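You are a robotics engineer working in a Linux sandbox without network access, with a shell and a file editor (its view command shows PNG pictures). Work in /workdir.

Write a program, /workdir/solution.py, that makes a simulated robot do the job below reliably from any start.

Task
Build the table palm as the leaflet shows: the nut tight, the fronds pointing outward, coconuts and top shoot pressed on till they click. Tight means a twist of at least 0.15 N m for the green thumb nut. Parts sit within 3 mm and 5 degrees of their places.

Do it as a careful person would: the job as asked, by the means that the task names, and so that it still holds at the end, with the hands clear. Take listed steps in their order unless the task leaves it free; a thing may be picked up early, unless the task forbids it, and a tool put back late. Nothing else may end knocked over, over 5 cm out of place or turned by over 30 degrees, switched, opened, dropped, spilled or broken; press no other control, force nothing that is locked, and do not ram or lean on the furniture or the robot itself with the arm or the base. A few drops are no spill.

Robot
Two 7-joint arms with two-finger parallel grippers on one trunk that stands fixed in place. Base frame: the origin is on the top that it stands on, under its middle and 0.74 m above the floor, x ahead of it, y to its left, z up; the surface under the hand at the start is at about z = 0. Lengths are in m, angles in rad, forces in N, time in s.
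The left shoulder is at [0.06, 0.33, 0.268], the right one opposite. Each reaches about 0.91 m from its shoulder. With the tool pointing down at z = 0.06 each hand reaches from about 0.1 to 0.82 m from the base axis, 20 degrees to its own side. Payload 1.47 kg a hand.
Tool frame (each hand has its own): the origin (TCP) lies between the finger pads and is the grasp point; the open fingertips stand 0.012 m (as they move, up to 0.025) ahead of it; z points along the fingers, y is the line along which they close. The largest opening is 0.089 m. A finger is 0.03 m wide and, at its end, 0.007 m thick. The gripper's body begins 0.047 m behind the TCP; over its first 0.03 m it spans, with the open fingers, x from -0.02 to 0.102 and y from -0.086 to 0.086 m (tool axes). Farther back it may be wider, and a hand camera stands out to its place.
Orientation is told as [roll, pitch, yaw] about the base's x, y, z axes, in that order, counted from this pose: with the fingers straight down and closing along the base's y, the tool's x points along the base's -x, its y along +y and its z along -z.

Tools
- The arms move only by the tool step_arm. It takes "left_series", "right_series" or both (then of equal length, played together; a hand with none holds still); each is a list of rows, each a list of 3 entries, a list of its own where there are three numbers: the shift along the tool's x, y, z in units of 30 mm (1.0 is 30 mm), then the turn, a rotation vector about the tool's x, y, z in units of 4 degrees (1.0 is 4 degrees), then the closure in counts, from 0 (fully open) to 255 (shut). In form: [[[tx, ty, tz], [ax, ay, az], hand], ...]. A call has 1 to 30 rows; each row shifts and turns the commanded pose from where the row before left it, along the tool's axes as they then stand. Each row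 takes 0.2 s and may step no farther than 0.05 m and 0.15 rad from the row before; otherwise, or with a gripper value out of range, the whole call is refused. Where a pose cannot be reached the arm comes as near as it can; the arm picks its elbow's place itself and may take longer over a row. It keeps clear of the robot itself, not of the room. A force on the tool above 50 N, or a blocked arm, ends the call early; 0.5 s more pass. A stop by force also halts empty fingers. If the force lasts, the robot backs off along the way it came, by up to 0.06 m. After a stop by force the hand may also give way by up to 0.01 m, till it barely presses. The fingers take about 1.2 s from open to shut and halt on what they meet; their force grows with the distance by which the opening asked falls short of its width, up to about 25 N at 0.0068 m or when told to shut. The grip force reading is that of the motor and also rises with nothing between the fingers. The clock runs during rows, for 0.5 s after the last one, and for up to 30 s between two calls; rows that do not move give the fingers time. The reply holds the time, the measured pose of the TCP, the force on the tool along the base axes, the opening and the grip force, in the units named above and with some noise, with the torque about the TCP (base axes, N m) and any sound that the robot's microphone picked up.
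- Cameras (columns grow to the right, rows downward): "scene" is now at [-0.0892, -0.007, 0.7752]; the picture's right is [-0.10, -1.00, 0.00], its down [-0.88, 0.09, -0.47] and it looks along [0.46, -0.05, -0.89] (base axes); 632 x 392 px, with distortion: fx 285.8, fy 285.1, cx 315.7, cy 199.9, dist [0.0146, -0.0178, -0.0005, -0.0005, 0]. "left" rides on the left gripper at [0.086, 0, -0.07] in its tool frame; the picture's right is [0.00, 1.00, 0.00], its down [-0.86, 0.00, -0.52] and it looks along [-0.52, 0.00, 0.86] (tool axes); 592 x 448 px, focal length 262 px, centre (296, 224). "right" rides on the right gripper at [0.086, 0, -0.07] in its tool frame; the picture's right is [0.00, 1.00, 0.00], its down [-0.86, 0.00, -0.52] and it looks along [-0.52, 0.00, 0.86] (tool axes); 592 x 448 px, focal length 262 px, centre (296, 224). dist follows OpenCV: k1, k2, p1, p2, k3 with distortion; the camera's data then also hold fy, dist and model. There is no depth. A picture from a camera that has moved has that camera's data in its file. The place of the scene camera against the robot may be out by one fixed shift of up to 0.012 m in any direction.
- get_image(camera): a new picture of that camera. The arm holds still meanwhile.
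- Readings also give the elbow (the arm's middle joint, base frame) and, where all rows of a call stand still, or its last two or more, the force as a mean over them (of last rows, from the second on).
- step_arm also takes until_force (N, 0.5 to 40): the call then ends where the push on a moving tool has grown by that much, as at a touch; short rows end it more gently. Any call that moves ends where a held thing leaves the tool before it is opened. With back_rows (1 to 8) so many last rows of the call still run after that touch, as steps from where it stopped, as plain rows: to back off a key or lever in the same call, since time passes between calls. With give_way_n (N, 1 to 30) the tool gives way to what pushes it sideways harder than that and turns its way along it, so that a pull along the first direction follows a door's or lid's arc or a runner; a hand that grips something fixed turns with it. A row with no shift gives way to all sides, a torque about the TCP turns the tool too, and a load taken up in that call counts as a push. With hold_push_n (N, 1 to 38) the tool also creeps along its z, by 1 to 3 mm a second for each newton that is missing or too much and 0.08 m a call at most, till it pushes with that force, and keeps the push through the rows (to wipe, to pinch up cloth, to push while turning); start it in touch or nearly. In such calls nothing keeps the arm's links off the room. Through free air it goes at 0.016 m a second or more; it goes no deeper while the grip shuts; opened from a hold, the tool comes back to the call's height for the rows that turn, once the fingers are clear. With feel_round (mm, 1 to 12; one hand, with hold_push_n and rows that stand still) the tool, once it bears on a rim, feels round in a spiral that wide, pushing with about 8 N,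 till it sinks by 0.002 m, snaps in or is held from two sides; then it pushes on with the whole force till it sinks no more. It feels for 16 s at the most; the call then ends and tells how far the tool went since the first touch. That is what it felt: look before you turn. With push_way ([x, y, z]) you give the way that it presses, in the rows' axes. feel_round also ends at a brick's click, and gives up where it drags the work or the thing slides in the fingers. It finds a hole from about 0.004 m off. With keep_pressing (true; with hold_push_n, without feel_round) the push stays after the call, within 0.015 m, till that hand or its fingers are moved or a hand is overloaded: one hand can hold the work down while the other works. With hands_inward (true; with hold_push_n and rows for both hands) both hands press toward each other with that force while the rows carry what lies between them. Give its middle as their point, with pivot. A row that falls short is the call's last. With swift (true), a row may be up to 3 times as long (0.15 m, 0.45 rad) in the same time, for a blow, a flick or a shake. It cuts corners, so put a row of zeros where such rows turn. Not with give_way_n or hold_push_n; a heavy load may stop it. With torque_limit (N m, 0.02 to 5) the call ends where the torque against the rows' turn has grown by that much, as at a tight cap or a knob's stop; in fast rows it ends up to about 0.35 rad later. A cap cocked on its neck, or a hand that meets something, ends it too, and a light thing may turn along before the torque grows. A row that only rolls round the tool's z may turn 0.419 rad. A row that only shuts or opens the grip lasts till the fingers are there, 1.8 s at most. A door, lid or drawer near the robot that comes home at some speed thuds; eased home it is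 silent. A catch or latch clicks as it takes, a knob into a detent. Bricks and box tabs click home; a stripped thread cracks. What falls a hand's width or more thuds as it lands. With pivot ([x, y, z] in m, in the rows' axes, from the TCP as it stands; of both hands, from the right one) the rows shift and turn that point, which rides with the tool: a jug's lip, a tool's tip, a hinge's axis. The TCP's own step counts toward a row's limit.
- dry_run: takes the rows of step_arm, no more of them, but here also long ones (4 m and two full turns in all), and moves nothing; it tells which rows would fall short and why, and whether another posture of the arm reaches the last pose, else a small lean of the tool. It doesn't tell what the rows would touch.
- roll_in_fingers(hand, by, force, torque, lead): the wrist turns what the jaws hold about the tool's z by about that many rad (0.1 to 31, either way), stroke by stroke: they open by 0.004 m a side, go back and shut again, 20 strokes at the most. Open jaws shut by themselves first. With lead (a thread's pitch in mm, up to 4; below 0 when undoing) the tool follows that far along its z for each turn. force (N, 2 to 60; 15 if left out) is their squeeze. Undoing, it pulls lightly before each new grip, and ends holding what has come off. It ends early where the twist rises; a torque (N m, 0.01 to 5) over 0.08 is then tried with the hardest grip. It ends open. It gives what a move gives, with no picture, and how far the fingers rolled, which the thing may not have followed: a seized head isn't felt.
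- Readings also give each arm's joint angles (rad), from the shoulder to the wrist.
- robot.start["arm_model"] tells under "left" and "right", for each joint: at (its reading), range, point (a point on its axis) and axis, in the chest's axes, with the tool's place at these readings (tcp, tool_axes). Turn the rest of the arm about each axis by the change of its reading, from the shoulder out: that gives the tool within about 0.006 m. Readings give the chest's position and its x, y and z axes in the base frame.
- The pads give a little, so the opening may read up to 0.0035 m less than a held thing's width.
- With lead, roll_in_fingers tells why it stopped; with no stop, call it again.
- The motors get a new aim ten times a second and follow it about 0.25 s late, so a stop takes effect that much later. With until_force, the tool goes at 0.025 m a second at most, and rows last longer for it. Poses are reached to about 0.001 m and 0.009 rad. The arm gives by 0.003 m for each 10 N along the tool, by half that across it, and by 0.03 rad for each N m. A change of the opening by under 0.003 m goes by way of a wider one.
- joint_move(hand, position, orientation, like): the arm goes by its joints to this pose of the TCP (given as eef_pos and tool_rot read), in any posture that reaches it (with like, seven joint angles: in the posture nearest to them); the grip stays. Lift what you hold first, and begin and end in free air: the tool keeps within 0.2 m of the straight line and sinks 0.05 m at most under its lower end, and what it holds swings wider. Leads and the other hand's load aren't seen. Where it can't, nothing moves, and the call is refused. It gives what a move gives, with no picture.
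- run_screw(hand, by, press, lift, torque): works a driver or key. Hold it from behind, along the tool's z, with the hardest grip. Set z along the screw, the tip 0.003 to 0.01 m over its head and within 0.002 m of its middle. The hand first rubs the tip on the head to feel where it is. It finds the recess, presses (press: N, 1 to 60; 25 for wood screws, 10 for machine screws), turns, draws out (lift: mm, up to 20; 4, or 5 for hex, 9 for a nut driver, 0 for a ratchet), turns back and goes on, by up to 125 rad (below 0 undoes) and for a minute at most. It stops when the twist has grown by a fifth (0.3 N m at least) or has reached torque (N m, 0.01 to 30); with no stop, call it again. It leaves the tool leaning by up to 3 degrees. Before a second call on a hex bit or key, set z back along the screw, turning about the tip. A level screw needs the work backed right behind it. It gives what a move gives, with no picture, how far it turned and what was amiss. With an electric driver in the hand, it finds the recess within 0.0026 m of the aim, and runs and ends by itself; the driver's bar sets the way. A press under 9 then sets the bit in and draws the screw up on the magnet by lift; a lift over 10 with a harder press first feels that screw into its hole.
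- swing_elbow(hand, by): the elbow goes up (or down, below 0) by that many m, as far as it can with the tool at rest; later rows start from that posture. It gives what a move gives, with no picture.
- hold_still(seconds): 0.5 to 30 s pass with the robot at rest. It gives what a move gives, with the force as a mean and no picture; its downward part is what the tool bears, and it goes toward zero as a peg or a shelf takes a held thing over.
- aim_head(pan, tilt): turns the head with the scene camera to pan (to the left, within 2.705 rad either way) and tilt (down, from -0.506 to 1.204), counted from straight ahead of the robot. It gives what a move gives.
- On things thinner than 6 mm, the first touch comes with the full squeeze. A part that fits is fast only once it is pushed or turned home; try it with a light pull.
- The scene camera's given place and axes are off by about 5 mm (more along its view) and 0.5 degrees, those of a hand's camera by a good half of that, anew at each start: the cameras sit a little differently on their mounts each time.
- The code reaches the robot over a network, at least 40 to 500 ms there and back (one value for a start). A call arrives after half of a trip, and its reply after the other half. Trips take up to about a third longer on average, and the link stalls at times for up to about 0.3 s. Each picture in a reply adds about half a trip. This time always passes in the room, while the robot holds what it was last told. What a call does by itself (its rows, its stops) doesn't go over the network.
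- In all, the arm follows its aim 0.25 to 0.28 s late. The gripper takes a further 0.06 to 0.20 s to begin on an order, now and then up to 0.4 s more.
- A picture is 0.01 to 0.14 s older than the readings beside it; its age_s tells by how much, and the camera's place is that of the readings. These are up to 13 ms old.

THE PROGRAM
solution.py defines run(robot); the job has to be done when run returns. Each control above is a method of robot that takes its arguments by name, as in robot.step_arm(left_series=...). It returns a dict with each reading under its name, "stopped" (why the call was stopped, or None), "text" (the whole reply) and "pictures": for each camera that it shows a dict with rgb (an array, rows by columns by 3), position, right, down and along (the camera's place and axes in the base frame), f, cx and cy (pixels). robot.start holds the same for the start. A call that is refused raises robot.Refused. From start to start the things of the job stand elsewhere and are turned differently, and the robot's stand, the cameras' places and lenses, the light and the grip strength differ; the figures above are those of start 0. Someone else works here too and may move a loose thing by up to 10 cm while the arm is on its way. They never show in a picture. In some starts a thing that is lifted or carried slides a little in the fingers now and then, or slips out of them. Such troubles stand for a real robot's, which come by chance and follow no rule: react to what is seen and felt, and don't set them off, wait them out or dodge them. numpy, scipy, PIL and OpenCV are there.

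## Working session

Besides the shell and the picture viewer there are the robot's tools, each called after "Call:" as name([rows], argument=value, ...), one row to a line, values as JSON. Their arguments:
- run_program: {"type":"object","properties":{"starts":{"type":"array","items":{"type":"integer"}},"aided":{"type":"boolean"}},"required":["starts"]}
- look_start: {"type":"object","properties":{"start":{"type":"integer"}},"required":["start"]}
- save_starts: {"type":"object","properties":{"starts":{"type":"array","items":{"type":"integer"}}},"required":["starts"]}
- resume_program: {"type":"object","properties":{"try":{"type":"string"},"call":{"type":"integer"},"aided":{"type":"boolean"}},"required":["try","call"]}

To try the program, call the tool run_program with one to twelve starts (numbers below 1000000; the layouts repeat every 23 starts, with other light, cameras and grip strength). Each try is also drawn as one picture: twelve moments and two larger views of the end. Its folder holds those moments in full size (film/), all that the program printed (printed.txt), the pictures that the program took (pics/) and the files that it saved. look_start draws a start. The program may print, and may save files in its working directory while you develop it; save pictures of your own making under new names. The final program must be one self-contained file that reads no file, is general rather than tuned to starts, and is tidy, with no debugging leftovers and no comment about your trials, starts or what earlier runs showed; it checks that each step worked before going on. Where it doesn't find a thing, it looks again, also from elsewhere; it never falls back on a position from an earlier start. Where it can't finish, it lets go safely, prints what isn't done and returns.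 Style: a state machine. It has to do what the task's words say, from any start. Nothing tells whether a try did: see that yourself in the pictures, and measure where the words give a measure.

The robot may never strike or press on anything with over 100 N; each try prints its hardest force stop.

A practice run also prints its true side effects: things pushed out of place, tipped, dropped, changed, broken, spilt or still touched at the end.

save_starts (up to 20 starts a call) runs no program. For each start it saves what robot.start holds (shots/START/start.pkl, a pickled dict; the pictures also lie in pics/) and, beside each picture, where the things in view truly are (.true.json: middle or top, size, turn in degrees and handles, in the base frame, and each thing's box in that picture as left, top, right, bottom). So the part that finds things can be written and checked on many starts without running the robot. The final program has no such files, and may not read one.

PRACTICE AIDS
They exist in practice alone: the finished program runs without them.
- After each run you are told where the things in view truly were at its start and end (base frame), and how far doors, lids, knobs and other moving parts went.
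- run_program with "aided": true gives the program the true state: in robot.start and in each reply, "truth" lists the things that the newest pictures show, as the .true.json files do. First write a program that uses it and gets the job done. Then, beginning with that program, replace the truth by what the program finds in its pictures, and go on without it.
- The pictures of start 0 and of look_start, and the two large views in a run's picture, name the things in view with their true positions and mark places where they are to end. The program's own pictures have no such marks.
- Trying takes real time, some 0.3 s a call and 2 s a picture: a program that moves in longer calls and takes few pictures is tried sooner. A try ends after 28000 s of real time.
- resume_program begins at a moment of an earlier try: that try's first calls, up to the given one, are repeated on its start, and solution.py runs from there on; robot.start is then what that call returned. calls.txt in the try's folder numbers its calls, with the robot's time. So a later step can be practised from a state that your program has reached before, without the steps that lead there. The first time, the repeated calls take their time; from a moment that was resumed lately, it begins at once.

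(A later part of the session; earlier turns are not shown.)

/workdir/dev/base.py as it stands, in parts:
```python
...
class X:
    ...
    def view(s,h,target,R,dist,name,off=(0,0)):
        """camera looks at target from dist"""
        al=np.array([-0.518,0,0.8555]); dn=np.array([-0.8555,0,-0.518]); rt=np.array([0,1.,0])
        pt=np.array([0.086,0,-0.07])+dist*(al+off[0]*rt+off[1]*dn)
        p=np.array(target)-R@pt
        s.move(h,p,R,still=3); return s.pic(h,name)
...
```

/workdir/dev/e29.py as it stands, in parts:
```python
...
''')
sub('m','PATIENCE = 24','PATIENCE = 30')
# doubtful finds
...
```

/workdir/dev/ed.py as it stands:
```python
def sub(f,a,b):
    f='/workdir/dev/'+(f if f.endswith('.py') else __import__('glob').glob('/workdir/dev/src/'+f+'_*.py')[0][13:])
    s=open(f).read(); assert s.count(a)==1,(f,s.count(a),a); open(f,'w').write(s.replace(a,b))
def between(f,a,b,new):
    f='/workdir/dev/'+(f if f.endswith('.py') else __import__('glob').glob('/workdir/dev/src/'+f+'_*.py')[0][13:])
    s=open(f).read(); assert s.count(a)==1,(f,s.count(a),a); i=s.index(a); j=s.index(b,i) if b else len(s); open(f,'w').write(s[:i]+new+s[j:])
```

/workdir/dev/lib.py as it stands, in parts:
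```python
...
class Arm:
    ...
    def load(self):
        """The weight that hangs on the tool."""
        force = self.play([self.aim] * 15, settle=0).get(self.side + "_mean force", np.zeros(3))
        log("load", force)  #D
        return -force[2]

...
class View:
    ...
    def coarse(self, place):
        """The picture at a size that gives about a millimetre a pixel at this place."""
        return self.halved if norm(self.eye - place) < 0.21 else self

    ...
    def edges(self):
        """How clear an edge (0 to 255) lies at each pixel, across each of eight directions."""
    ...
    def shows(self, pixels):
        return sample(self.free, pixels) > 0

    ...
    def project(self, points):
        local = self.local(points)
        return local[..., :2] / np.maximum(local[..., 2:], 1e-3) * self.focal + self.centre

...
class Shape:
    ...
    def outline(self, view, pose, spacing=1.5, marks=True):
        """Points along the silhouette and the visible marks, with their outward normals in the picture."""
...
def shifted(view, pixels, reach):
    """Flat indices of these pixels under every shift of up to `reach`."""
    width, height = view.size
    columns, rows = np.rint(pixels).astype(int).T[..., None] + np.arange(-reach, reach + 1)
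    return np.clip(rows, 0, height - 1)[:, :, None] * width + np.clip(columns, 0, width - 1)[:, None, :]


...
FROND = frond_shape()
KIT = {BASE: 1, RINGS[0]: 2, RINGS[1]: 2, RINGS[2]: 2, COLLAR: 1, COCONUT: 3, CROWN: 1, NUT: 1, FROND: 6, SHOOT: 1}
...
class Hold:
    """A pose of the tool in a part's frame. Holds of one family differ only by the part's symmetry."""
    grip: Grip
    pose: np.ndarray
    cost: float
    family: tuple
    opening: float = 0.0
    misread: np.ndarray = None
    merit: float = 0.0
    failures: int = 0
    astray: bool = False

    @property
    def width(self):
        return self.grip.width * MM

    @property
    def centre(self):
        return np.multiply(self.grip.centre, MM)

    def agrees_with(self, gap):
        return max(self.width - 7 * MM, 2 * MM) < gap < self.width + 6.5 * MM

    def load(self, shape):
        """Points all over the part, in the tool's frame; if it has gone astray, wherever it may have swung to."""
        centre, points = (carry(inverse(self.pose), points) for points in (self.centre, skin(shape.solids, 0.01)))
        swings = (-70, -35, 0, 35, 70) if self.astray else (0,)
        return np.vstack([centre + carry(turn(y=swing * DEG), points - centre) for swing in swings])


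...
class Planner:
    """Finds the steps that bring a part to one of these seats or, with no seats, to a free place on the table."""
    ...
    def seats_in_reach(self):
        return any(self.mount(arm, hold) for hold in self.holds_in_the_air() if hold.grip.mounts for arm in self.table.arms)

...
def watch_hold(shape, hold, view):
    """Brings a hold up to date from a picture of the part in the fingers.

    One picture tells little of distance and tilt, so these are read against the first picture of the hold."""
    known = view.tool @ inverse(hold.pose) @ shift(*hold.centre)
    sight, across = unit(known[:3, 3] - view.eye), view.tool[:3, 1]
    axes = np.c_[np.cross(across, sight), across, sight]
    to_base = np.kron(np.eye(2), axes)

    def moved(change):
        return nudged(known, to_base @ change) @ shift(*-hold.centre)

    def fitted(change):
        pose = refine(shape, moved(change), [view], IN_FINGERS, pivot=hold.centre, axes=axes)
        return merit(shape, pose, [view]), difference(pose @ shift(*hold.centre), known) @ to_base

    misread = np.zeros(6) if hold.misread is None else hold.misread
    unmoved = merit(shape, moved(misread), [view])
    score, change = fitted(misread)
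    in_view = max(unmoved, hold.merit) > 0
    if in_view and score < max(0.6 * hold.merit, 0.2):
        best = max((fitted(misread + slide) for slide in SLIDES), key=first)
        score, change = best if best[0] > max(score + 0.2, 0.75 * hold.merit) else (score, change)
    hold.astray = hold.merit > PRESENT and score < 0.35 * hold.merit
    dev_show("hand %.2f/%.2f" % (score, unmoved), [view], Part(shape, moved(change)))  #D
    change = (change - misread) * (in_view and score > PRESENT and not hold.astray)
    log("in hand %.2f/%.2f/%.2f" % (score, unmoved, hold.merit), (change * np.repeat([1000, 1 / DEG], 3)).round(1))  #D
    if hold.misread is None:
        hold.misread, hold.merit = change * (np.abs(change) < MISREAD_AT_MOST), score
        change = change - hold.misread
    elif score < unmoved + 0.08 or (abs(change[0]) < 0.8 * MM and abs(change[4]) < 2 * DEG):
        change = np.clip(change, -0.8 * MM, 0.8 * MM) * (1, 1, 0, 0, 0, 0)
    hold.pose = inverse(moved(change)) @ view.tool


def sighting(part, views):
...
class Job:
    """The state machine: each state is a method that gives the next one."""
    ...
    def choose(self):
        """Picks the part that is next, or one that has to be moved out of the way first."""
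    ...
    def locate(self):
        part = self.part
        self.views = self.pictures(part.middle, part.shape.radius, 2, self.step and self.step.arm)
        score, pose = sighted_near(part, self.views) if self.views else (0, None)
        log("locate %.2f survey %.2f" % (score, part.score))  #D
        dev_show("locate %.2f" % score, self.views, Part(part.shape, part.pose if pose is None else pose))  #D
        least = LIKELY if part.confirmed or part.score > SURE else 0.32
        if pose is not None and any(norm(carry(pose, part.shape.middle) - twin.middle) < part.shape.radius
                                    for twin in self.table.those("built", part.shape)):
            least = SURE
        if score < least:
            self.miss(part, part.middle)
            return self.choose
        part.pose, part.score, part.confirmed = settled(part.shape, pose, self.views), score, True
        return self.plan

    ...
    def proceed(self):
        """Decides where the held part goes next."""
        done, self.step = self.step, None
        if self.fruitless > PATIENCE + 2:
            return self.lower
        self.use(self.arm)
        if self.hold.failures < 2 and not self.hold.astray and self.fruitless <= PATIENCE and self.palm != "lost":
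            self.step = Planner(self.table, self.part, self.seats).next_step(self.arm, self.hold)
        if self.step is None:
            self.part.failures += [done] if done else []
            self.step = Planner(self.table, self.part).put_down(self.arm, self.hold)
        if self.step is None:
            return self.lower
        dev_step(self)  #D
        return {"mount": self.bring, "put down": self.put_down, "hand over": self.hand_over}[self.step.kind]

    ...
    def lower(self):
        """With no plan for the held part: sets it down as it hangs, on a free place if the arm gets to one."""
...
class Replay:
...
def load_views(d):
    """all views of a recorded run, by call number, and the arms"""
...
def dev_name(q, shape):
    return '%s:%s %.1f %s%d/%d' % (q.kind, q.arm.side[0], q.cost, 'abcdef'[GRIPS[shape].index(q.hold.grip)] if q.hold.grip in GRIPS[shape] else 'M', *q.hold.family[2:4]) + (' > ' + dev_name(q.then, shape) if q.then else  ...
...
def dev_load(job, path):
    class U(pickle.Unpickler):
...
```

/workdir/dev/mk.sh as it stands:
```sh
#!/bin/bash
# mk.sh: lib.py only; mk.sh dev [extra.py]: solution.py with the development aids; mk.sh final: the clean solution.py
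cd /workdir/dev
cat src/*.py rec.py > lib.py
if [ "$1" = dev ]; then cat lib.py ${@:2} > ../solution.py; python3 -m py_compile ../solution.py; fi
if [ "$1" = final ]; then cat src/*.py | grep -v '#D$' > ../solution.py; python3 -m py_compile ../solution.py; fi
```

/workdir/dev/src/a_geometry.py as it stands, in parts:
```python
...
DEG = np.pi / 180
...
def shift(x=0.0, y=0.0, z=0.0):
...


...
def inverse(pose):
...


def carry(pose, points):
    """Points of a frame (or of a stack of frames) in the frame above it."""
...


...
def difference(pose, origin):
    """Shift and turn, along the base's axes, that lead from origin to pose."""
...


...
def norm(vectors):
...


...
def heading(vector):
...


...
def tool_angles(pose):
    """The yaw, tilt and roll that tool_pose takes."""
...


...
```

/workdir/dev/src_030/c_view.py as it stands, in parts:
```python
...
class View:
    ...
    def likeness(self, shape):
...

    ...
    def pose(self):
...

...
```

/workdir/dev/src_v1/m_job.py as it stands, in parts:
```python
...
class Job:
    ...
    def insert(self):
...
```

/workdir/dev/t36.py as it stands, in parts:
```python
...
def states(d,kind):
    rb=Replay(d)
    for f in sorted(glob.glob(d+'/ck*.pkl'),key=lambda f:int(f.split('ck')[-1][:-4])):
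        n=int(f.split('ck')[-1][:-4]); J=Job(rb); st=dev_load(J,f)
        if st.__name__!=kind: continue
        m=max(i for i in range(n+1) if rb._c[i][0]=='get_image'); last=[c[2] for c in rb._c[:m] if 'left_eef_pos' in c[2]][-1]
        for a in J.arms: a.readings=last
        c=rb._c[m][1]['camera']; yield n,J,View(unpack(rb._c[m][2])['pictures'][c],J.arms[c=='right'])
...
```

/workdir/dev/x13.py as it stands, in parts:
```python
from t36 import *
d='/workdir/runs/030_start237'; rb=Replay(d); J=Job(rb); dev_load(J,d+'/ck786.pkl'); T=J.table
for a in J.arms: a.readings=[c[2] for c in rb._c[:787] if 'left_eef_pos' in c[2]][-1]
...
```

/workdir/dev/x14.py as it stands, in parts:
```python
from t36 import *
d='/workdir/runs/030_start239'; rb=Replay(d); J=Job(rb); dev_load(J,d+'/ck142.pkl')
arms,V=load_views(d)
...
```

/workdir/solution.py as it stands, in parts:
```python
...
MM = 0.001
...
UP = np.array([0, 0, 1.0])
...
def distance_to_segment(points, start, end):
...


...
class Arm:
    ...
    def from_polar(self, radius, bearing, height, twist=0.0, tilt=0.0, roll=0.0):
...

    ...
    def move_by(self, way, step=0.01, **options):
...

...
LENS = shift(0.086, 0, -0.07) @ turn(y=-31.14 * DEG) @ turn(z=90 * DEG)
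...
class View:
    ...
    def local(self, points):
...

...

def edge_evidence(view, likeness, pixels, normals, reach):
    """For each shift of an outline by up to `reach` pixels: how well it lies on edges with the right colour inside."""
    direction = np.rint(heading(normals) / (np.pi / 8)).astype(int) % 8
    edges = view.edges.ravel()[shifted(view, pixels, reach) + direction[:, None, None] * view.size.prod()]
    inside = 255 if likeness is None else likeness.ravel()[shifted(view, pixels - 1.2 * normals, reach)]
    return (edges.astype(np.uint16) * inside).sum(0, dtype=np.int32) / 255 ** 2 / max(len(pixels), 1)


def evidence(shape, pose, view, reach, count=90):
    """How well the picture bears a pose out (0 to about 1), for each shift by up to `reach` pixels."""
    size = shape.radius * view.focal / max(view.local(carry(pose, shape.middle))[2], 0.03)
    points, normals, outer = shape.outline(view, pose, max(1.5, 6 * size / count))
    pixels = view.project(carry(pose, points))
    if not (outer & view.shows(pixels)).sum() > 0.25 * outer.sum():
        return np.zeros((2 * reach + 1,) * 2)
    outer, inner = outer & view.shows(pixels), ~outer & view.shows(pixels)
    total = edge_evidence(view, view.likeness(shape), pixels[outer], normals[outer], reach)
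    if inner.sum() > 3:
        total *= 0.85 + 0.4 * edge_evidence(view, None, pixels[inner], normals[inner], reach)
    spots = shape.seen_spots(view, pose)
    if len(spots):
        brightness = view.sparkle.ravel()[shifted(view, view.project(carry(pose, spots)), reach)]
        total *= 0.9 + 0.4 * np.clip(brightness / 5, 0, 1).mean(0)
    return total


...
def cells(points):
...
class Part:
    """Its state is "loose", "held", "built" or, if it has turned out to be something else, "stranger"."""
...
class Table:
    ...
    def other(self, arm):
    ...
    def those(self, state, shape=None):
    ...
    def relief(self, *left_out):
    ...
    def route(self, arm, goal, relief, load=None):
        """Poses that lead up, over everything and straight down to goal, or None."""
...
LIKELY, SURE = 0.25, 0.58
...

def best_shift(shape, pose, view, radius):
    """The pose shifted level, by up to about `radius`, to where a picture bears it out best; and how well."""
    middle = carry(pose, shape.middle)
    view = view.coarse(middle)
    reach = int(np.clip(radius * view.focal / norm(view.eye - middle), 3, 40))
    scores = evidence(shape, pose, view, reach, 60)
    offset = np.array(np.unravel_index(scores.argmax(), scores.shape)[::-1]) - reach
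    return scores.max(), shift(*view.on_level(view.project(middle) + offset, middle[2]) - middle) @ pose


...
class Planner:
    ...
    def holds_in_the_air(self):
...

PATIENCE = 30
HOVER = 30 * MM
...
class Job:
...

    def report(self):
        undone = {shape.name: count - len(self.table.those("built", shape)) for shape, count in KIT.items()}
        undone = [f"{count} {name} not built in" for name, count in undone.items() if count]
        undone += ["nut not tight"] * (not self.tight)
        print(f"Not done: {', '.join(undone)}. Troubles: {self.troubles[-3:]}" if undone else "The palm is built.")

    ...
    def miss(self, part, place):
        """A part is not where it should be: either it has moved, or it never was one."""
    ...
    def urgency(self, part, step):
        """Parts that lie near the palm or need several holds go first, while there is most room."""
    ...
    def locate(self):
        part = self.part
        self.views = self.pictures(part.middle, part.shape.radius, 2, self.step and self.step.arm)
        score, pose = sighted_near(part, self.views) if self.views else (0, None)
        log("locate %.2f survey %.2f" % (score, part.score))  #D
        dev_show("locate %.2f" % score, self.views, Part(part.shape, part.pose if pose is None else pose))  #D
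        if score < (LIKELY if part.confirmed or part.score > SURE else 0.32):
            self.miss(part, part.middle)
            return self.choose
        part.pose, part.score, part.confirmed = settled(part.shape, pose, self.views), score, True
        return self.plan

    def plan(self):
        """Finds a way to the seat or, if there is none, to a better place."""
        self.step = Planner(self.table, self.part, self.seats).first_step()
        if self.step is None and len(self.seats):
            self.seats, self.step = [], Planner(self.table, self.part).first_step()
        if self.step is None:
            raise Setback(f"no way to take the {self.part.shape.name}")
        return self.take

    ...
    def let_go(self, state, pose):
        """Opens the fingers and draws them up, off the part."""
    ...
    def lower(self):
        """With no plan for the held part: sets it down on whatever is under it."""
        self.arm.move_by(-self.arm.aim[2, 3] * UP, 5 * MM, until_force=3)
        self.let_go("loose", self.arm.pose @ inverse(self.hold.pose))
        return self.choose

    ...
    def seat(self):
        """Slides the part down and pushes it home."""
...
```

```bash
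cd /workdir/dev; export OMP_NUM_THREADS=1 OPENBLAS_NUM_THREADS=1; cat > e35.py <<'E'
from ed import *
sub('j','''    misread: np.ndarray = None
''','''    misread: np.ndarray = None
    former: tuple = ()
''')
sub('k','''    One picture tells little of distance and tilt, so these are read against the first picture of the hold."""''',
'''    One picture tells little of distance and tilt, so these are read against the first picture of the hold.
    A slide may be a trick of the background, so the poses from before it are tried again."""''')
sub('k','''    in_view = max(unmoved, hold.merit) > 0
    if in_view and score < max(0.6 * hold.merit, 0.2):
''','''    for former in hold.former:
        best = fitted(misread + difference(view.tool @ inverse(former) @ shift(*hold.centre), known) @ to_base)
        score, change = best if best[0] > score + 0.1 else (score, change)
    in_view = max(unmoved, hold.merit) > 0
    if in_view and score < max((0.85 if hold.failures else 0.6) * hold.merit, 0.2):
''')
sub('k','''* (1, 1, 0, 0, 0, 0)
''','''* (1, 1, 0, 0, 0, 0)
    else:
        hold.former += (hold.pose,)
''')
sub('m','''        if self.hold.failures < 2 and not self.hold.astray''','''        if self.hold.failures < 2 + bool(self.hold.former) and not self.hold.astray''')
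E
python3 e35.py; ./mk.sh; cat > x15.py <<'E'
from t36 import *
d='/workdir/runs/030_start239'; rb=Replay(d); J=Job(rb); dev_load(J,d+'/ck142.pkl')
arms,V=load_views(d); h=J.hold; p0=h.pose
for k in (145,166):
    V[k].arm=J.arms[1]; watch_hold(J.part.shape,h,V[k]); print(k,(difference(h.pose,p0)*np.repeat([1000,1/DEG],3)).round(1),len(h.former)); h.failures=1
J=Job(rb); dev_load(J,d+'/ck212.pkl')
for a in J.arms: a.readings=rb._c[212][2]
class Stop(BaseException): pass
def tr(arm,goal): print('travel',goal[:3,3],np.array(tool_angles(goal))/DEG); raise Stop
J.travel=tr
try: J.lower()
except Stop: pass
d='/workdir/runs/030_start237'; rb=Replay(d); J=Job(rb); dev_load(J,d+'/ck786.pkl'); T=J.table
for a in J.arms: a.readings=[c[2] for c in rb._c[:787] if 'left_eef_pos' in c[2]][-1]
t=time.time(); st=J.choose(); print(st.__name__,dev_name(J.step,FROND) if J.step else None,time.time()-t)
t=time.time(); print(Planner(T,J.part,J.seats).seats_in_reach(),time.time()-t)
E
timeout 200 python3 x15.py &
cat > x16.py <<'E'
from t36 import *
D=pickle.load(open('weak0.pkl','rb'))+pickle.load(open('weak1.pkl','rb'))
class A: pass
out=[]
for run,a,name,sc0,sc,ok,q,vs in D:
    if sc>0.46 or q is None: continue
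    s=[k for k in KIT if k.name==name][0]; views=[]
    for side,mount,gap,dd in vs:
        v=object.__new__(View); v.__dict__.update(dd); v.rgb=cv2.imdecode(v.rgb,1); v.liked=(None,None); v.gap=gap; v.arm=A(); v.arm.mount=mount; views.append(v)
    r=[]
    for v in views:
        v=v.coarse(q[:3,3]); pts,nr,outer=s.outline(v,q,1.5,False); px=v.project(carry(q,pts)); m=v.shows(px)
        if m.sum()<8: continue
        dirn=np.rint(heading(nr[m])/(np.pi/8)).astype(int)%8
        e=v.edges.ravel()[shifted(v,px[m],1)+dirn[:,None,None]*v.size.prod()].max((1,2))/255
        r.append([(e>.1).mean(),(e>.2).mean(),np.median(e)])
    out.append((name,ok,round(sc,2),run[-3:],a,np.mean(r,0).round(2)))
for o in sorted(out,key=lambda o:o[:3]): print(*o)
E
timeout 100 python3 x16.py; wait
```

```text
coconut False 0.12 193 933 [0.89 0.82 0.38]
coconut False 0.13 166 361 [0.71 0.6  0.37]
coconut False 0.13 193 1024 [0.63 0.56 0.25]
coconut False 0.16 193 949 [0.75 0.67 0.32]
coconut False 0.16 193 1182 [0.68 0.6  0.47]
coconut False 0.23 166 371 [0.77 0.67 0.47]
coconut False 0.25 211 593 [0.85 0.83 0.67]
coconut False 0.27 193 1103 [0.84 0.73 0.43]
coconut False 0.27 193 1116 [0.88 0.82 0.73]
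coconut False 0.28 193 955 [0.86 0.86 0.7 ]
coconut False 0.28 193 1110 [0.97 0.96 0.83]
coconut False 0.29 193 1197 [0.97 0.97 0.86]
coconut False 0.3 185 397 [0.77 0.71 0.66]
coconut False 0.31 193 1037 [0.79 0.77 0.64]
coconut False 0.32 191 430 [0.67 0.58 0.57]
coconut False 0.35 193 923 [0.97 0.97 0.75]
coconut False 0.37 193 733 [0.99 0.99 0.77]
coconut True 0.33 179 379 [0.97 0.96 0.64]
coconut True 0.33 193 550 [0.94 0.91 0.78]
coconut True 0.35 193 800 [0.89 0.87 0.81]
coconut True 0.35 193 877 [1.   0.99 0.77]
coconut True 0.36 193 690 [0.91 0.88 0.76]
coconut True 0.37 174 368 [1.  1.  0.7]
coconut True 0.37 193 599 [1.   0.98 0.85]
coconut True 0.37 193 644 [0.93 0.91 0.75]
coconut True 0.37 211 702 [1.   1.   0.75]
coconut True 0.39 193 758 [0.99 0.98 0.77]
coconut True 0.39 216 553 [0.99 0.98 0.66]
coconut True 0.41 193 500 [1.   1.   0.74]
coconut True 0.42 180 377 [0.99 0.99 0.78]
coconut True 0.42 185 407 [1.   1.   0.72]
coconut True 0.43 188 350 [1.   1.   0.77]
coconut True 0.43 192 395 [0.99 0.98 0.73]
coconut True 0.43 193 473 [1.   1.   0.76]
coconut True 0.44 181 281 [1.   1.   0.77]
coconut True 0.44 212 756 [1.   1.   0.75]
coconut True 0.45 194 339 [1.  1.  0.8]
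coconut True 0.45 205 415 [1.   1.   0.72]
frond True 0.43 179 593 [0.99 0.98 0.75]
frond True 0.43 183 694 [0.97 0.95 0.79]
large ring True 0.46 174 73 [0.99 0.95 0.56]
small ring False 0.12 208 1058 [0.8  0.71 0.46]
small ring False 0.17 212 509 [0.82 0.8  0.53]
small ring False 0.21 208 831 [0.84 0.83 0.78]
small ring False 0.23 208 971 [0.82 0.78 0.58]
small ring False 0.25 208 913 [0.83 0.78 0.58]
small ring False 0.27 208 1048 [0.85 0.85 0.8 ]
small ring False 0.28 208 841 [0.89 0.87 0.77]
small ring False 0.28 208 929 [0.91 0.9  0.79]
small ring False 0.31 208 756 [0.96 0.95 0.84]
small ring False 0.38 208 965 [0.93 0.93 0.79]
top shoot True 0.42 174 809 [0.99 0.99 0.77]
top shoot True 0.44 190 993 [1.   1.   0.81]
top shoot True 0.44 195 765 [1.   1.   0.79]
top shoot True 0.45 194 815 [0.96 0.95 0.84]
145 [-5.  -0.3 -5.1 -1.  10.9 -0. ] 1
166 [ 1.3  0.2 -0.1 -0.1  1.6 -0.6] 2
travel [ 0.522 -0.348  0.12 ] [ -2.2436 -48.0188   1.2099]
locate take:l 5.8 a-32/10 > mount:l 5.1 a-32/10 1.4308085441589355
True 0.32773542404174805
```

```bash
cd /workdir/dev; export OMP_NUM_THREADS=1 OPENBLAS_NUM_THREADS=1; cat > e36.py <<'E'
from ed import *
between('e','def edge_evidence(','def evidence(','''def edges_at(view, pixels, normals, reach):
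    """How clear an edge (0 to 255) each point of an outline lies on, for each shift by up to `reach` pixels."""
    direction = np.rint(heading(normals) / (np.pi / 8)).astype(int) % 8
    return view.edges.ravel()[shifted(view, pixels, reach) + direction[:, None, None] * view.size.prod()]


def edge_evidence(view, likeness, pixels, normals, reach):
    """For each shift of an outline: how well it lies on edges with the right colour inside."""
    edges = edges_at(view, pixels, normals, reach)
    inside = 255 if likeness is None else likeness.ravel()[shifted(view, pixels - 1.2 * normals, reach)]
    return (edges.astype(np.uint16) * inside).sum(0, dtype=np.int32) / 255 ** 2 / max(len(pixels), 1)


''')
sub('i','def best_shift(','''def closed(shape, pose, views):
    """Whether edges, however faint, run all round a fit. The corner of a larger thing leaves a side open."""
    on_edges = []
    for view in (view.coarse(pose[:3, 3]) for view in views):
        points, normals, _ = shape.outline(view, pose, marks=False)
        pixels = view.project(carry(pose, points))
        shown = view.shows(pixels)
        on_edges.append(edges_at(view, pixels[shown], normals[shown], 1).max((1, 2)) > 50)
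    return np.concatenate(on_edges).mean() > 0.86


def best_shift(''')
between('m','        least = LIKELY if part.confirmed','''            self.miss(part, part.middle)
            return self.choose
        part.pose, part.score''','''        if score < LIKELY or not self.credible(Part(part.shape, pose, score=score)):
''')
sub('m','''    def plan(self):''','''    def credible(self, fit):
        """Whether a fit is the part that is looked for, rather than its twin on the palm or some other thing."""
        if any(norm(fit.middle - twin.middle) < fit.shape.radius for twin in self.table.those("built", fit.shape)):
            return fit.score > SURE
        if self.part.confirmed or self.part.score > SURE or fit.score > 0.45:
            return True
        return fit.score > 0.3 and closed(fit.shape, fit.pose, self.views)

    def plan(self):''')
sub('m','PATIENCE = 30','PATIENCE = 24')
E
python3 e36.py; ./mk.sh final; python3 -m pyflakes ../solution.py 2>&1 | head; awk 'length>120{print FILENAME":"FNR": "length}' src/*.py | while IFS=: read f n l; do sed -n "${n}p" $f | grep -v '#D$' | sed "s|^|$f:$n:$l |"; done; sed -n '16,200p' src/a_geometry.py; sed -n '110,200p' src/c_view.py; cat src/d_hand.py
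```

```text
python3.13: No module named pyflakes
src/c_view.py:79: 121         xx, xy, yy = (cv2.transform(a * b, np.ones((1, 3))) for a, b in ((across, across), (across, down), (down, down)))
src/h_table.py:106: 125                     room[near] = np.minimum(room[near], distance_to_segment(local[near], start, end).min(1) - radius - girth)
src/h_table.py:127: 123         """The poses raised to pass over everything (`level`: with no dip or slope), and how well the arm can take them."""
src/h_table.py:243: 122                 paths = (self.route(arm, shift(*carry(inward, step) * sign) @ station, self.relief()) for sign in (1, -1))
src/j_plan.py:117: 126             depth = min([grip.depth * MM] + [(carry(pose, ends)[:, 2].min() - floor) / -pose[2, 2] for pose, floor in limits])
src/j_plan.py:231: 121         self.others = [other for other in table.parts if other is not part and (len(seats) or other.state != "stranger")]
src/j_plan.py:360: 123         costs = np.abs(distances - 0.27) * np.where(distances < 0.27, 8, 2) + 30 * np.maximum(0.06 - room[cells(spots)], 0)
src/j_plan.py:396: 124         return any(self.mount(arm, hold) for hold in self.holds_in_the_air() if hold.grip.mounts for arm in self.table.arms)
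src/l_palm.py:68: 127     return [seat for seat in seats if all(norm(seat[:3, 3] - part.pose[:3, 3]) > 0.01 for part in table.those("built", shape))]
src/m_job.py:203: 127                 options.append((step.cost + 0.5 * (step.arm is not self.arm) - self.urgency(part, step), part, harmless, step))
src/m_job.py:320: 139         if self.hold.failures < 2 + bool(self.hold.former) and not self.hold.astray and self.fruitless <= PATIENCE and self.palm != "lost":
src/m_job.py:370: 124         goals = np.array([arm.aim] + [arm.from_polar(*spot[:3], twist, *leaning) for spot in spots for twist in (0, -2, 2)])
MM = 0.001
DEG = np.pi / 180
UP = np.array([0, 0, 1.0])
DOWNWARD = np.diag([-1.0, 1.0, -1.0])


class Setback(Exception):
    """A step did not work out; the state machine decides how to go on."""


# ---------------------------------------------------------------- geometry

def first(pair):
    return pair[0]


def frame(position=(0, 0, 0), axes=np.eye(3)):
    pose = np.eye(4)
    pose[:3, :3], pose[:3, 3] = axes, position
    return pose


def shift(x=0.0, y=0.0, z=0.0):
    return frame((x, y, z))


def turn(x=0.0, y=0.0, z=0.0):
    return frame(axes=Rotation.from_rotvec((x, y, z)).as_matrix())


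def inverse(pose):
    return np.linalg.inv(pose)


def carry(pose, points):
    """Points of a frame (or of a stack of frames) in the frame above it."""
    moved = np.asarray(points, float) @ np.swapaxes(pose[..., :3, :3], -1, -2)
    return moved + (pose[..., None, :3, 3] if np.ndim(points) > 1 else pose[..., :3, 3])


def spin(axes):
    return Rotation.from_matrix(axes[..., :3, :3]).as_rotvec()


def difference(pose, origin):
    """Shift and turn, along the base's axes, that lead from origin to pose."""
    return np.r_[pose[:3, 3] - origin[:3, 3], spin(pose[:3, :3] @ origin[:3, :3].T)]


def nudged(pose, change):
    return frame(pose[:3, 3] + change[:3], turn(*change[3:])[:3, :3] @ pose[:3, :3])


def norm(vectors):
    return np.linalg.norm(vectors, axis=-1)


def unit(vectors):
    return vectors / np.maximum(norm(vectors), 1e-12)[..., None]


def wrap(angle, period=2 * np.pi):
    return (angle + period / 2) % period - period / 2


def heading(vector):
    return np.arctan2(vector[..., 1], vector[..., 0])


def angle_between(a, b):
    return np.arccos(np.clip(np.sum(unit(np.asarray(a, float)) * unit(np.asarray(b, float)), axis=-1), -1, 1))


def tool_pose(position, yaw, tilt=0.0, roll=0.0):
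    """Fingers down, the camera on the side `yaw`; a positive tilt raises the camera."""
    return shift(*position) @ turn(z=yaw + np.pi) @ turn(x=roll, y=tilt) @ frame(axes=DOWNWARD)


def tool_angles(pose):
    """The yaw, tilt and roll that tool_pose takes."""
    axes = pose[..., :3, :3] @ DOWNWARD
    yaw = np.arctan2(axes[..., 1, 0] - axes[..., 0, 1], axes[..., 0, 0] + axes[..., 1, 1])
    lean = spin(Rotation.from_rotvec(np.multiply.outer(-yaw, (0, 0, 1.0))).as_matrix() @ axes)
    return wrap(yaw - np.pi), lean[..., 1], lean[..., 0]


def straight(start, goal, step=0.03, swing=0.1):
    """Poses on the straight way from start to goal, the start left out."""
    change = difference(goal, start)
    count = int(max(1, np.ceil(norm(change[:3]) / step - 1e-6), np.ceil(norm(change[3:]) / swing - 1e-6)))
    return [nudged(start, change * k / count) for k in range(1, count + 1)]


def distance_to_segment(points, start, end):
    way = np.subtract(end, start)
    return norm(points - start - np.clip((points - start) @ way / (way @ way), 0, 1)[..., None] * way)


def circle(radius, z, corners=36, centre=(0, 0)):
    angles = np.arange(corners) * 2 * np.pi / corners
    return np.c_[centre[0] + radius * np.cos(angles), centre[1] + radius * np.sin(angles), np.full(corners, z)]


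def lathe(*profile, corners=36):
    return np.vstack([circle(radius, z, corners) for radius, z in profile])


def grid(xs, ys, zs):
    return np.array(list(itertools.product(xs, ys, zs)), float)

            self.liked = shape, np.uint8(255 * np.sqrt(shape.likeness(hue(self.colour))))
        return self.liked[1]

    def shows(self, pixels):
        return sample(self.free, pixels) > 0

    @property
    def pose(self):
        return self.told @ self.arm.mount

    @property
    def eye(self):
        return self.pose[:3, 3]

    def local(self, points):
        pose = self.pose
        return (np.asarray(points) - pose[:3, 3]) @ pose[:3, :3]

    def project(self, points):
        local = self.local(points)
        return local[..., :2] / np.maximum(local[..., 2:], 1e-3) * self.focal + self.centre

    def rays(self, pixels):
        flat = (np.asarray(pixels, float) - self.centre) / self.focal
        return np.concatenate([flat, np.ones(flat.shape[:-1] + (1,))], -1) @ self.pose[:3, :3].T

    def on_level(self, pixels, z):
        rays = self.rays(pixels)
        return self.eye + rays * ((z - self.eye[2]) / np.minimum(rays[..., 2], -1e-3))[..., None]

    def paint(self, image, points, value):
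        """Fills the outline of a convex solid."""
        outline = cv2.convexHull(np.clip(self.project(points) * 16, -1e6, 1e6).astype(np.int32))
        cv2.fillConvexPoly(image, outline, value, shift=4)

    def level_map(self, z):
        """The matrix that takes (x, y, 1) on the level z to pixels."""
        lens = np.array([[self.focal, 0, self.centre[0]], [0, self.focal, self.centre[1]], [0, 0, 1]])
        seen = inverse(self.pose)[:3]
        return lens @ np.c_[seen[:, :2], seen[:, 2] * z + seen[:, 3]]


def surface_points(views):
    """Points on the things in three pictures taken side by side, by sweeping a level through the room."""
    main, others = views[0], views[1:]
    size, above = tuple(main.size), main.eye[2]
    baseline = max(norm(view.eye - main.eye) for view in others)
    levels = [-0.04]
    while levels[-1] < above - 0.11:
        depth = above - levels[-1]
        levels.append(levels[-1] + depth ** 2 / main.focal / baseline * (0.8 + 4 * max(levels[-1], 0) / above))
    levels = np.r_[np.linspace(-0.9, -0.6, 4), levels]
    detail = [view.colour - cv2.GaussianBlur(view.colour, (0, 0), 2.5) for view in views]
    detail = [image * cv2.erode(view.free, np.ones((9, 9)))[..., None] for image, view in zip(detail, views)]
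    costs = np.empty((len(levels), size[1], size[0]), np.float32)
    add_up = np.ones((1, 3), np.float32)
    strength = cv2.blur(cv2.transform(np.abs(detail[0]), add_up), (7, 7))
    for cost, z in zip(costs, levels):
        misfits = []
        for view, image in zip(others, detail[1:]):
            warp = view.level_map(z) @ np.linalg.inv(main.level_map(z))
            moved = cv2.warpPerspective(image, warp, size, flags=cv2.INTER_LINEAR | cv2.WARP_INVERSE_MAP)
            misfits.append(cv2.blur(cv2.transform(cv2.absdiff(moved, detail[0]), add_up), (7, 7)))
        cost[:] = (misfits[0] + misfits[1] + np.maximum(*misfits)) / 3
    best = np.clip(costs.argmin(0), 1, len(levels) - 2)
    before, least, after = (np.take_along_axis(costs, (best + k)[None], 0)[0] for k in (-1, 0, 1))
    fine = best + np.clip((before - after) / (2 * np.maximum(before, after) - 2 * least + 1e-6), -0.5, 0.5)
    for k in range(-2, 3):
        np.put_along_axis(costs, np.clip(best + k, 0, len(levels) - 1)[None], np.inf, 0)
    sure = (least < 0.72 * costs.min(0)) & (least < 0.7 * strength) & (best > 4) & (main.free > 0)
    sure &= np.abs(cv2.medianBlur(fine.astype(np.float32), 5) - fine) < 1
    patches, _ = ndimage.label(sure & (ndimage.maximum_filter(best * sure, 3) - best <= 2))
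    sure = (np.bincount(patches.ravel())[patches] > 40 + 7000 * np.maximum(levels[best], 0) ** 2) & (patches > 0)
    rows, columns = np.nonzero(sure)
    return main.on_level(np.c_[columns, rows], np.interp(fine[sure], np.arange(len(levels)), levels))


# ---------------------------------------------------------------- the hand's own shape

@lru_cache(maxsize=500)
def hand_solids(gap):
    """Corners of convex pieces that make up the hand, in the tool's frame."""
    tip, half = fingertip(gap), gap / 2
    solids = []
    for side in (1, -1):
        finger = np.vstack([grid((-.016, .016), (half + .0016, half + .007), (tip - .0013, tip - .038)),
                            grid((-.0145, .0145), (half,), (tip, tip - .036)),
                            grid((-.008, .008), (half + .012,), (tip - .015, tip - .04))])
        link = np.vstack([grid((-.012, .012), (half + .004, half + .017), (tip - .038,)),
                          grid((-.015, .015), (max(half - .006, 0), half + .038), (tip - .064,)),
                          grid((-.019, .019), (0, .055 + .7 * half), (-.068,)),
                          grid((-.022, .022), (0, .052), (-.1,))])
        solids += [finger * (1, side, 1), link * (1, side, 1)]
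    body = np.vstack([grid((-.021, .029), (-.049, .049), (-.045,)), grid((-.028, .033), (-.05, .05), (-.09,)),
                      grid((-.036, .036), (-.053, .053), (-.17,))])
    back = grid((-.054, -.03), (-.017, .017), (-.08, -.117))
    camera, bracket = (np.array([(x, y, z) for x, z in profile for y in (-width, width)]) for width, profile in (
        (.022, ((.112, -.086), (.097, -.062), (.068, -.077), (.085, -.101))),
        (.012, ((.085, -.099), (.076, -.083), (.033, -.106), (.033, -.123)))))
    wrist = lathe((.045, -.17), (.045, -.3), corners=8)
    return solids + [body, back, camera, bracket, wrist]


def finger_shape(gap):
    """The two pads and the plates that bear them, as the hand's camera sees them."""
    tip, half = fingertip(gap), gap / 2
    rounding = circle(2.5 * MM, 0, 12)[:, :2]
    pad = [(x + dx, y, tip + z + dz) for x, y, z in grid((-.012, .012), (half, half + .002), (-.0025, -.032))
           for dx, dz in rounding]
    plate = grid((-.0159, .0159), (half + .0016, half + .0069), (tip - .0013, tip - .036))
    return Shape("fingers", [np.array(solid) * (1, side, 1) for solid in (pad, plate) for side in (1, -1)])


def calibrate(arm, views):
    """Finds how the camera really sits on the hand, from pictures of the open fingers."""
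    fingers, tip = finger_shape(np.mean([view.gap for view in views])), fingertip(OPEN)
    placed, best = np.eye(4), -1.0
    for depth in np.arange(-20, 21, 2.5) * MM:
        trial = shift(*(LENS[:3, 2] * depth))
        evidence = []
        for view in views:
            points, normals, _ = fingers.outline(view, view.tool @ trial)
            pixels = view.project(carry(view.tool @ trial, points))
            dark = np.uint8(255 * np.clip((110 - view.colour.max(2)) / 40, 0, 1))
            ends = points[:, 2] > tip - np.where(points[:, 0] > 0, 0.012, 0.03)
            evidence.append(edge_evidence(view, dark, pixels[ends], normals[ends], 36))
        evidence = np.mean(evidence, 0)
        if evidence.max() > best:
            best, offset = evidence.max(), np.unravel_index(evidence.argmax(), evidence.shape)[::-1]
            distance = views[0].local(carry(views[0].tool @ trial, (0, 0, tip - 0.008)))[2]
            placed = shift(*(LENS[:3, :2] @ (np.array(offset) - 36) * distance / views[0].focal)) @ trial
    start, change = placed @ shift(z=tip), np.zeros(6)
    for reach in (4, 3, 2, 1.5):
        found = []
        for view in views:
            match = matches(fingers, view.tool @ nudged(start, change) @ shift(z=-tip), view, reach,
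                            np.ones_like(view.rgb[..., 0]))
            match[3] *= match[0][:, 2] > tip - np.where(match[0][:, 0] > 0, 0.012, 0.03)
            found.append(match)

        def residuals(values):
            trial = nudged(start, values) @ shift(z=-tip)
            return np.concatenate([misfit(view, view.tool @ trial, match) for view, match in zip(views, found)])

        change = solve(residuals, change, np.array([.005] * 3 + [.002, .002, .002]), reach / 5)
    arm.mount = inverse(LENS) @ inverse(nudged(start, change) @ shift(z=-tip)) @ LENS
    return best
```

```bash
cd /workdir/dev; export OMP_NUM_THREADS=1 OPENBLAS_NUM_THREADS=1; cat > e37.py <<'E'
from ed import *
sub('d','''@ shift(z=-tip)) @ LENS
    return best
''','''@ shift(z=-tip)) @ LENS
''')
sub('d','''        evidence = []
''','''        maps = []
''')
sub('d','evidence.append(edge_evidence','maps.append(edge_evidence')
sub('d','''        evidence = np.mean(evidence, 0)
        if evidence.max() > best:
            best, offset = evidence.max(), np.unravel_index(evidence.argmax(), evidence.shape)[::-1]
''','''        scores = np.mean(maps, 0)
        if scores.max() > best:
            best, offset = scores.max(), np.unravel_index(scores.argmax(), scores.shape)[::-1]
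''')
sub('c','''        xx, xy, yy = (cv2.transform(a * b, np.ones((1, 3))) for a, b in ((across, across), (across, down), (down, down)))
''','''        xx, xy, yy = (cv2.transform(product, np.ones((1, 3))) for product in (across ** 2, across * down, down ** 2))
''')
sub('h','''                    room[near] = np.minimum(room[near], distance_to_segment(local[near], start, end).min(1) - radius - girth)
''','''                    apart = distance_to_segment(local[near], start, end).min(1)
                    room[near] = np.minimum(room[near], apart - radius - girth)
''')
sub('h','''"""The poses raised to pass over everything (`level`: with no dip or slope), and how well the arm can take them."""''','''"""The poses raised to pass over everything (`level`: with no slope), and how well the arm can take them."""''')
sub('h','''                paths = (self.route(arm, shift(*carry(inward, step) * sign) @ station, self.relief()) for sign in (1, -1))
                path = next(filter(None, paths), None)
''','''                goals = (shift(*carry(inward, step) * sign) @ station for sign in (1, -1))
                path = next(filter(None, (self.route(arm, goal, self.relief()) for goal in goals)), None)
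''')
sub('j','''            depth = min([grip.depth * MM] + [(carry(pose, ends)[:, 2].min() - floor) / -pose[2, 2] for pose, floor in limits])
''','''            allowed = [(carry(pose, ends)[:, 2].min() - floor) / -pose[2, 2] for pose, floor in limits]
            depth = min([grip.depth * MM] + allowed)
''')
sub('j','''        self.others = [other for other in table.parts if other is not part and (len(seats) or other.state != "stranger")]
''','''        self.others = [other for other in table.parts
                       if other is not part and (len(seats) or other.state != "stranger")]
''')
sub('j','''np.where(distances < 0.27, 8, 2) + 30 * np.maximum(0.06 - room[cells(spots)], 0)
''','''np.where(distances < 0.27, 8, 2)
        costs += 30 * np.maximum(0.06 - room[cells(spots)], 0)
''')
sub('j','''        return any(self.mount(arm, hold) for hold in self.holds_in_the_air() if hold.grip.mounts for arm in self.table.arms)
''','''        mounting = [hold for hold in self.holds_in_the_air() if hold.grip.mounts]
        return any(self.mount(arm, hold) for hold in mounting for arm in self.table.arms)
''')
sub('l','''    return [seat for seat in seats if all(norm(seat[:3, 3] - part.pose[:3, 3]) > 0.01 for part in table.those("built", shape))]
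''','''    taken = [part.pose[:3, 3] for part in table.those("built", shape)]
    return [seat for seat in seats if all(norm(seat[:3, 3] - place) > 0.01 for place in taken)]
''')
sub('m','''                options.append((step.cost + 0.5 * (step.arm is not self.arm) - self.urgency(part, step), part, harmless, step))
''','''                cost = step.cost + 0.5 * (step.arm is not self.arm) - self.urgency(part, step)
                options.append((cost, part, harmless, step))
''')
sub('m','''        if self.hold.failures < 2 + bool(self.hold.former) and not self.hold.astray and self.fruitless <= PATIENCE and self.palm != "lost":
''','''        sound = self.hold.failures < 2 + bool(self.hold.former) and not self.hold.astray
        if sound and self.fruitless <= PATIENCE and self.palm != "lost":
''')
sub('m','''        goals = np.array([arm.aim] + [arm.from_polar(*spot[:3], twist, *leaning) for spot in spots for twist in (0, -2, 2)])
''','''        goals = [arm.from_polar(*spot[:3], twist, *leaning) for spot in spots for twist in (0, -2, 2)]
        goals = np.array([arm.aim] + goals)
''')
sub('m','''        self.arm.move_by(-self.arm.aim[2, 3] * UP, 5 * MM, until_force=3)
        self.let_go("loose", self.arm.pose @ inverse(self.hold.pose))
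''','''        arm.move_by(-arm.aim[2, 3] * UP, 5 * MM, until_force=3)
        self.let_go("loose", arm.pose @ inverse(self.hold.pose))
''')
sub('m','''    def report(self):''','''    def report(self):''')
E
python3 e37.py; ./mk.sh final; cat > fin.py <<'E'
import sys,ast,builtins,re,importlib.util,time,resource
src=open('/workdir/solution.py').read(); tree=ast.parse(src)
names={n.id for n in ast.walk(tree) if isinstance(n,ast.Name) and isinstance(n.ctx,ast.Load)}|{n.attr for n in ast.walk(tree) if isinstance(n,ast.Attribute)}
defs={n.name for n in ast.walk(tree) if isinstance(n,(ast.FunctionDef,ast.ClassDef))}
stores={n.id for n in ast.walk(tree) if isinstance(n,ast.Name) and isinstance(n.ctx,ast.Store)}
args={n.arg for n in ast.walk(tree) if isinstance(n,ast.arg)}; imps={(a.asname or a.name) for n in ast.walk(tree) if isinstance(n,(ast.Import,ast.ImportFrom)) for a in n.names}
loads={n.id for n in ast.walk(tree) if isinstance(n,ast.Name) and isinstance(n.ctx,ast.Load)}
print('unused',(defs|stores|imps)-names); print('undefined',loads-defs-stores-args-imps-set(dir(builtins)))
print('leftovers',re.findall(r'.*(?:dev_|DEV_|log\(|open\(|#D).*',src), len(src.split('\n')))
if len(sys.argv)>1:
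    import lib
    sys.path.insert(0,'/workdir'); import solution as S
    rb=lib.Replay('/workdir/runs/'+sys.argv[1]); J=S.Job(rb); t=time.time()
    try: J.run()
    except lib.EndOfRecord as e: print('end',e)
    print(rb.n,len(rb._c),J.troubles,len(J.table.those('built')),'%.0fs'%(time.time()-t))
E
timeout 280 python3 fin.py 030_start249 > p1.txt 2>&1 & timeout 280 python3 fin.py 030_start236 > p2.txt 2>&1; wait; cat p1.txt p2.txt
```

```text
unused {'_', '__init__'}
undefined {'trouble'}
leftovers ['    logs = np.log(np.maximum(colours, 0) + 4)'] 2689
The palm is built.
832 833 [] 20 140s
unused {'_', '__init__'}
undefined {'trouble'}
leftovers ['    logs = np.log(np.maximum(colours, 0) + 4)'] 2689
The palm is built.
957 958 [] 20 176s
```

```bash
cd /workdir/dev; rm -rf src_031; cp -r src src_031; cp ../solution.py final_031.py
```

```text
(no output)
```

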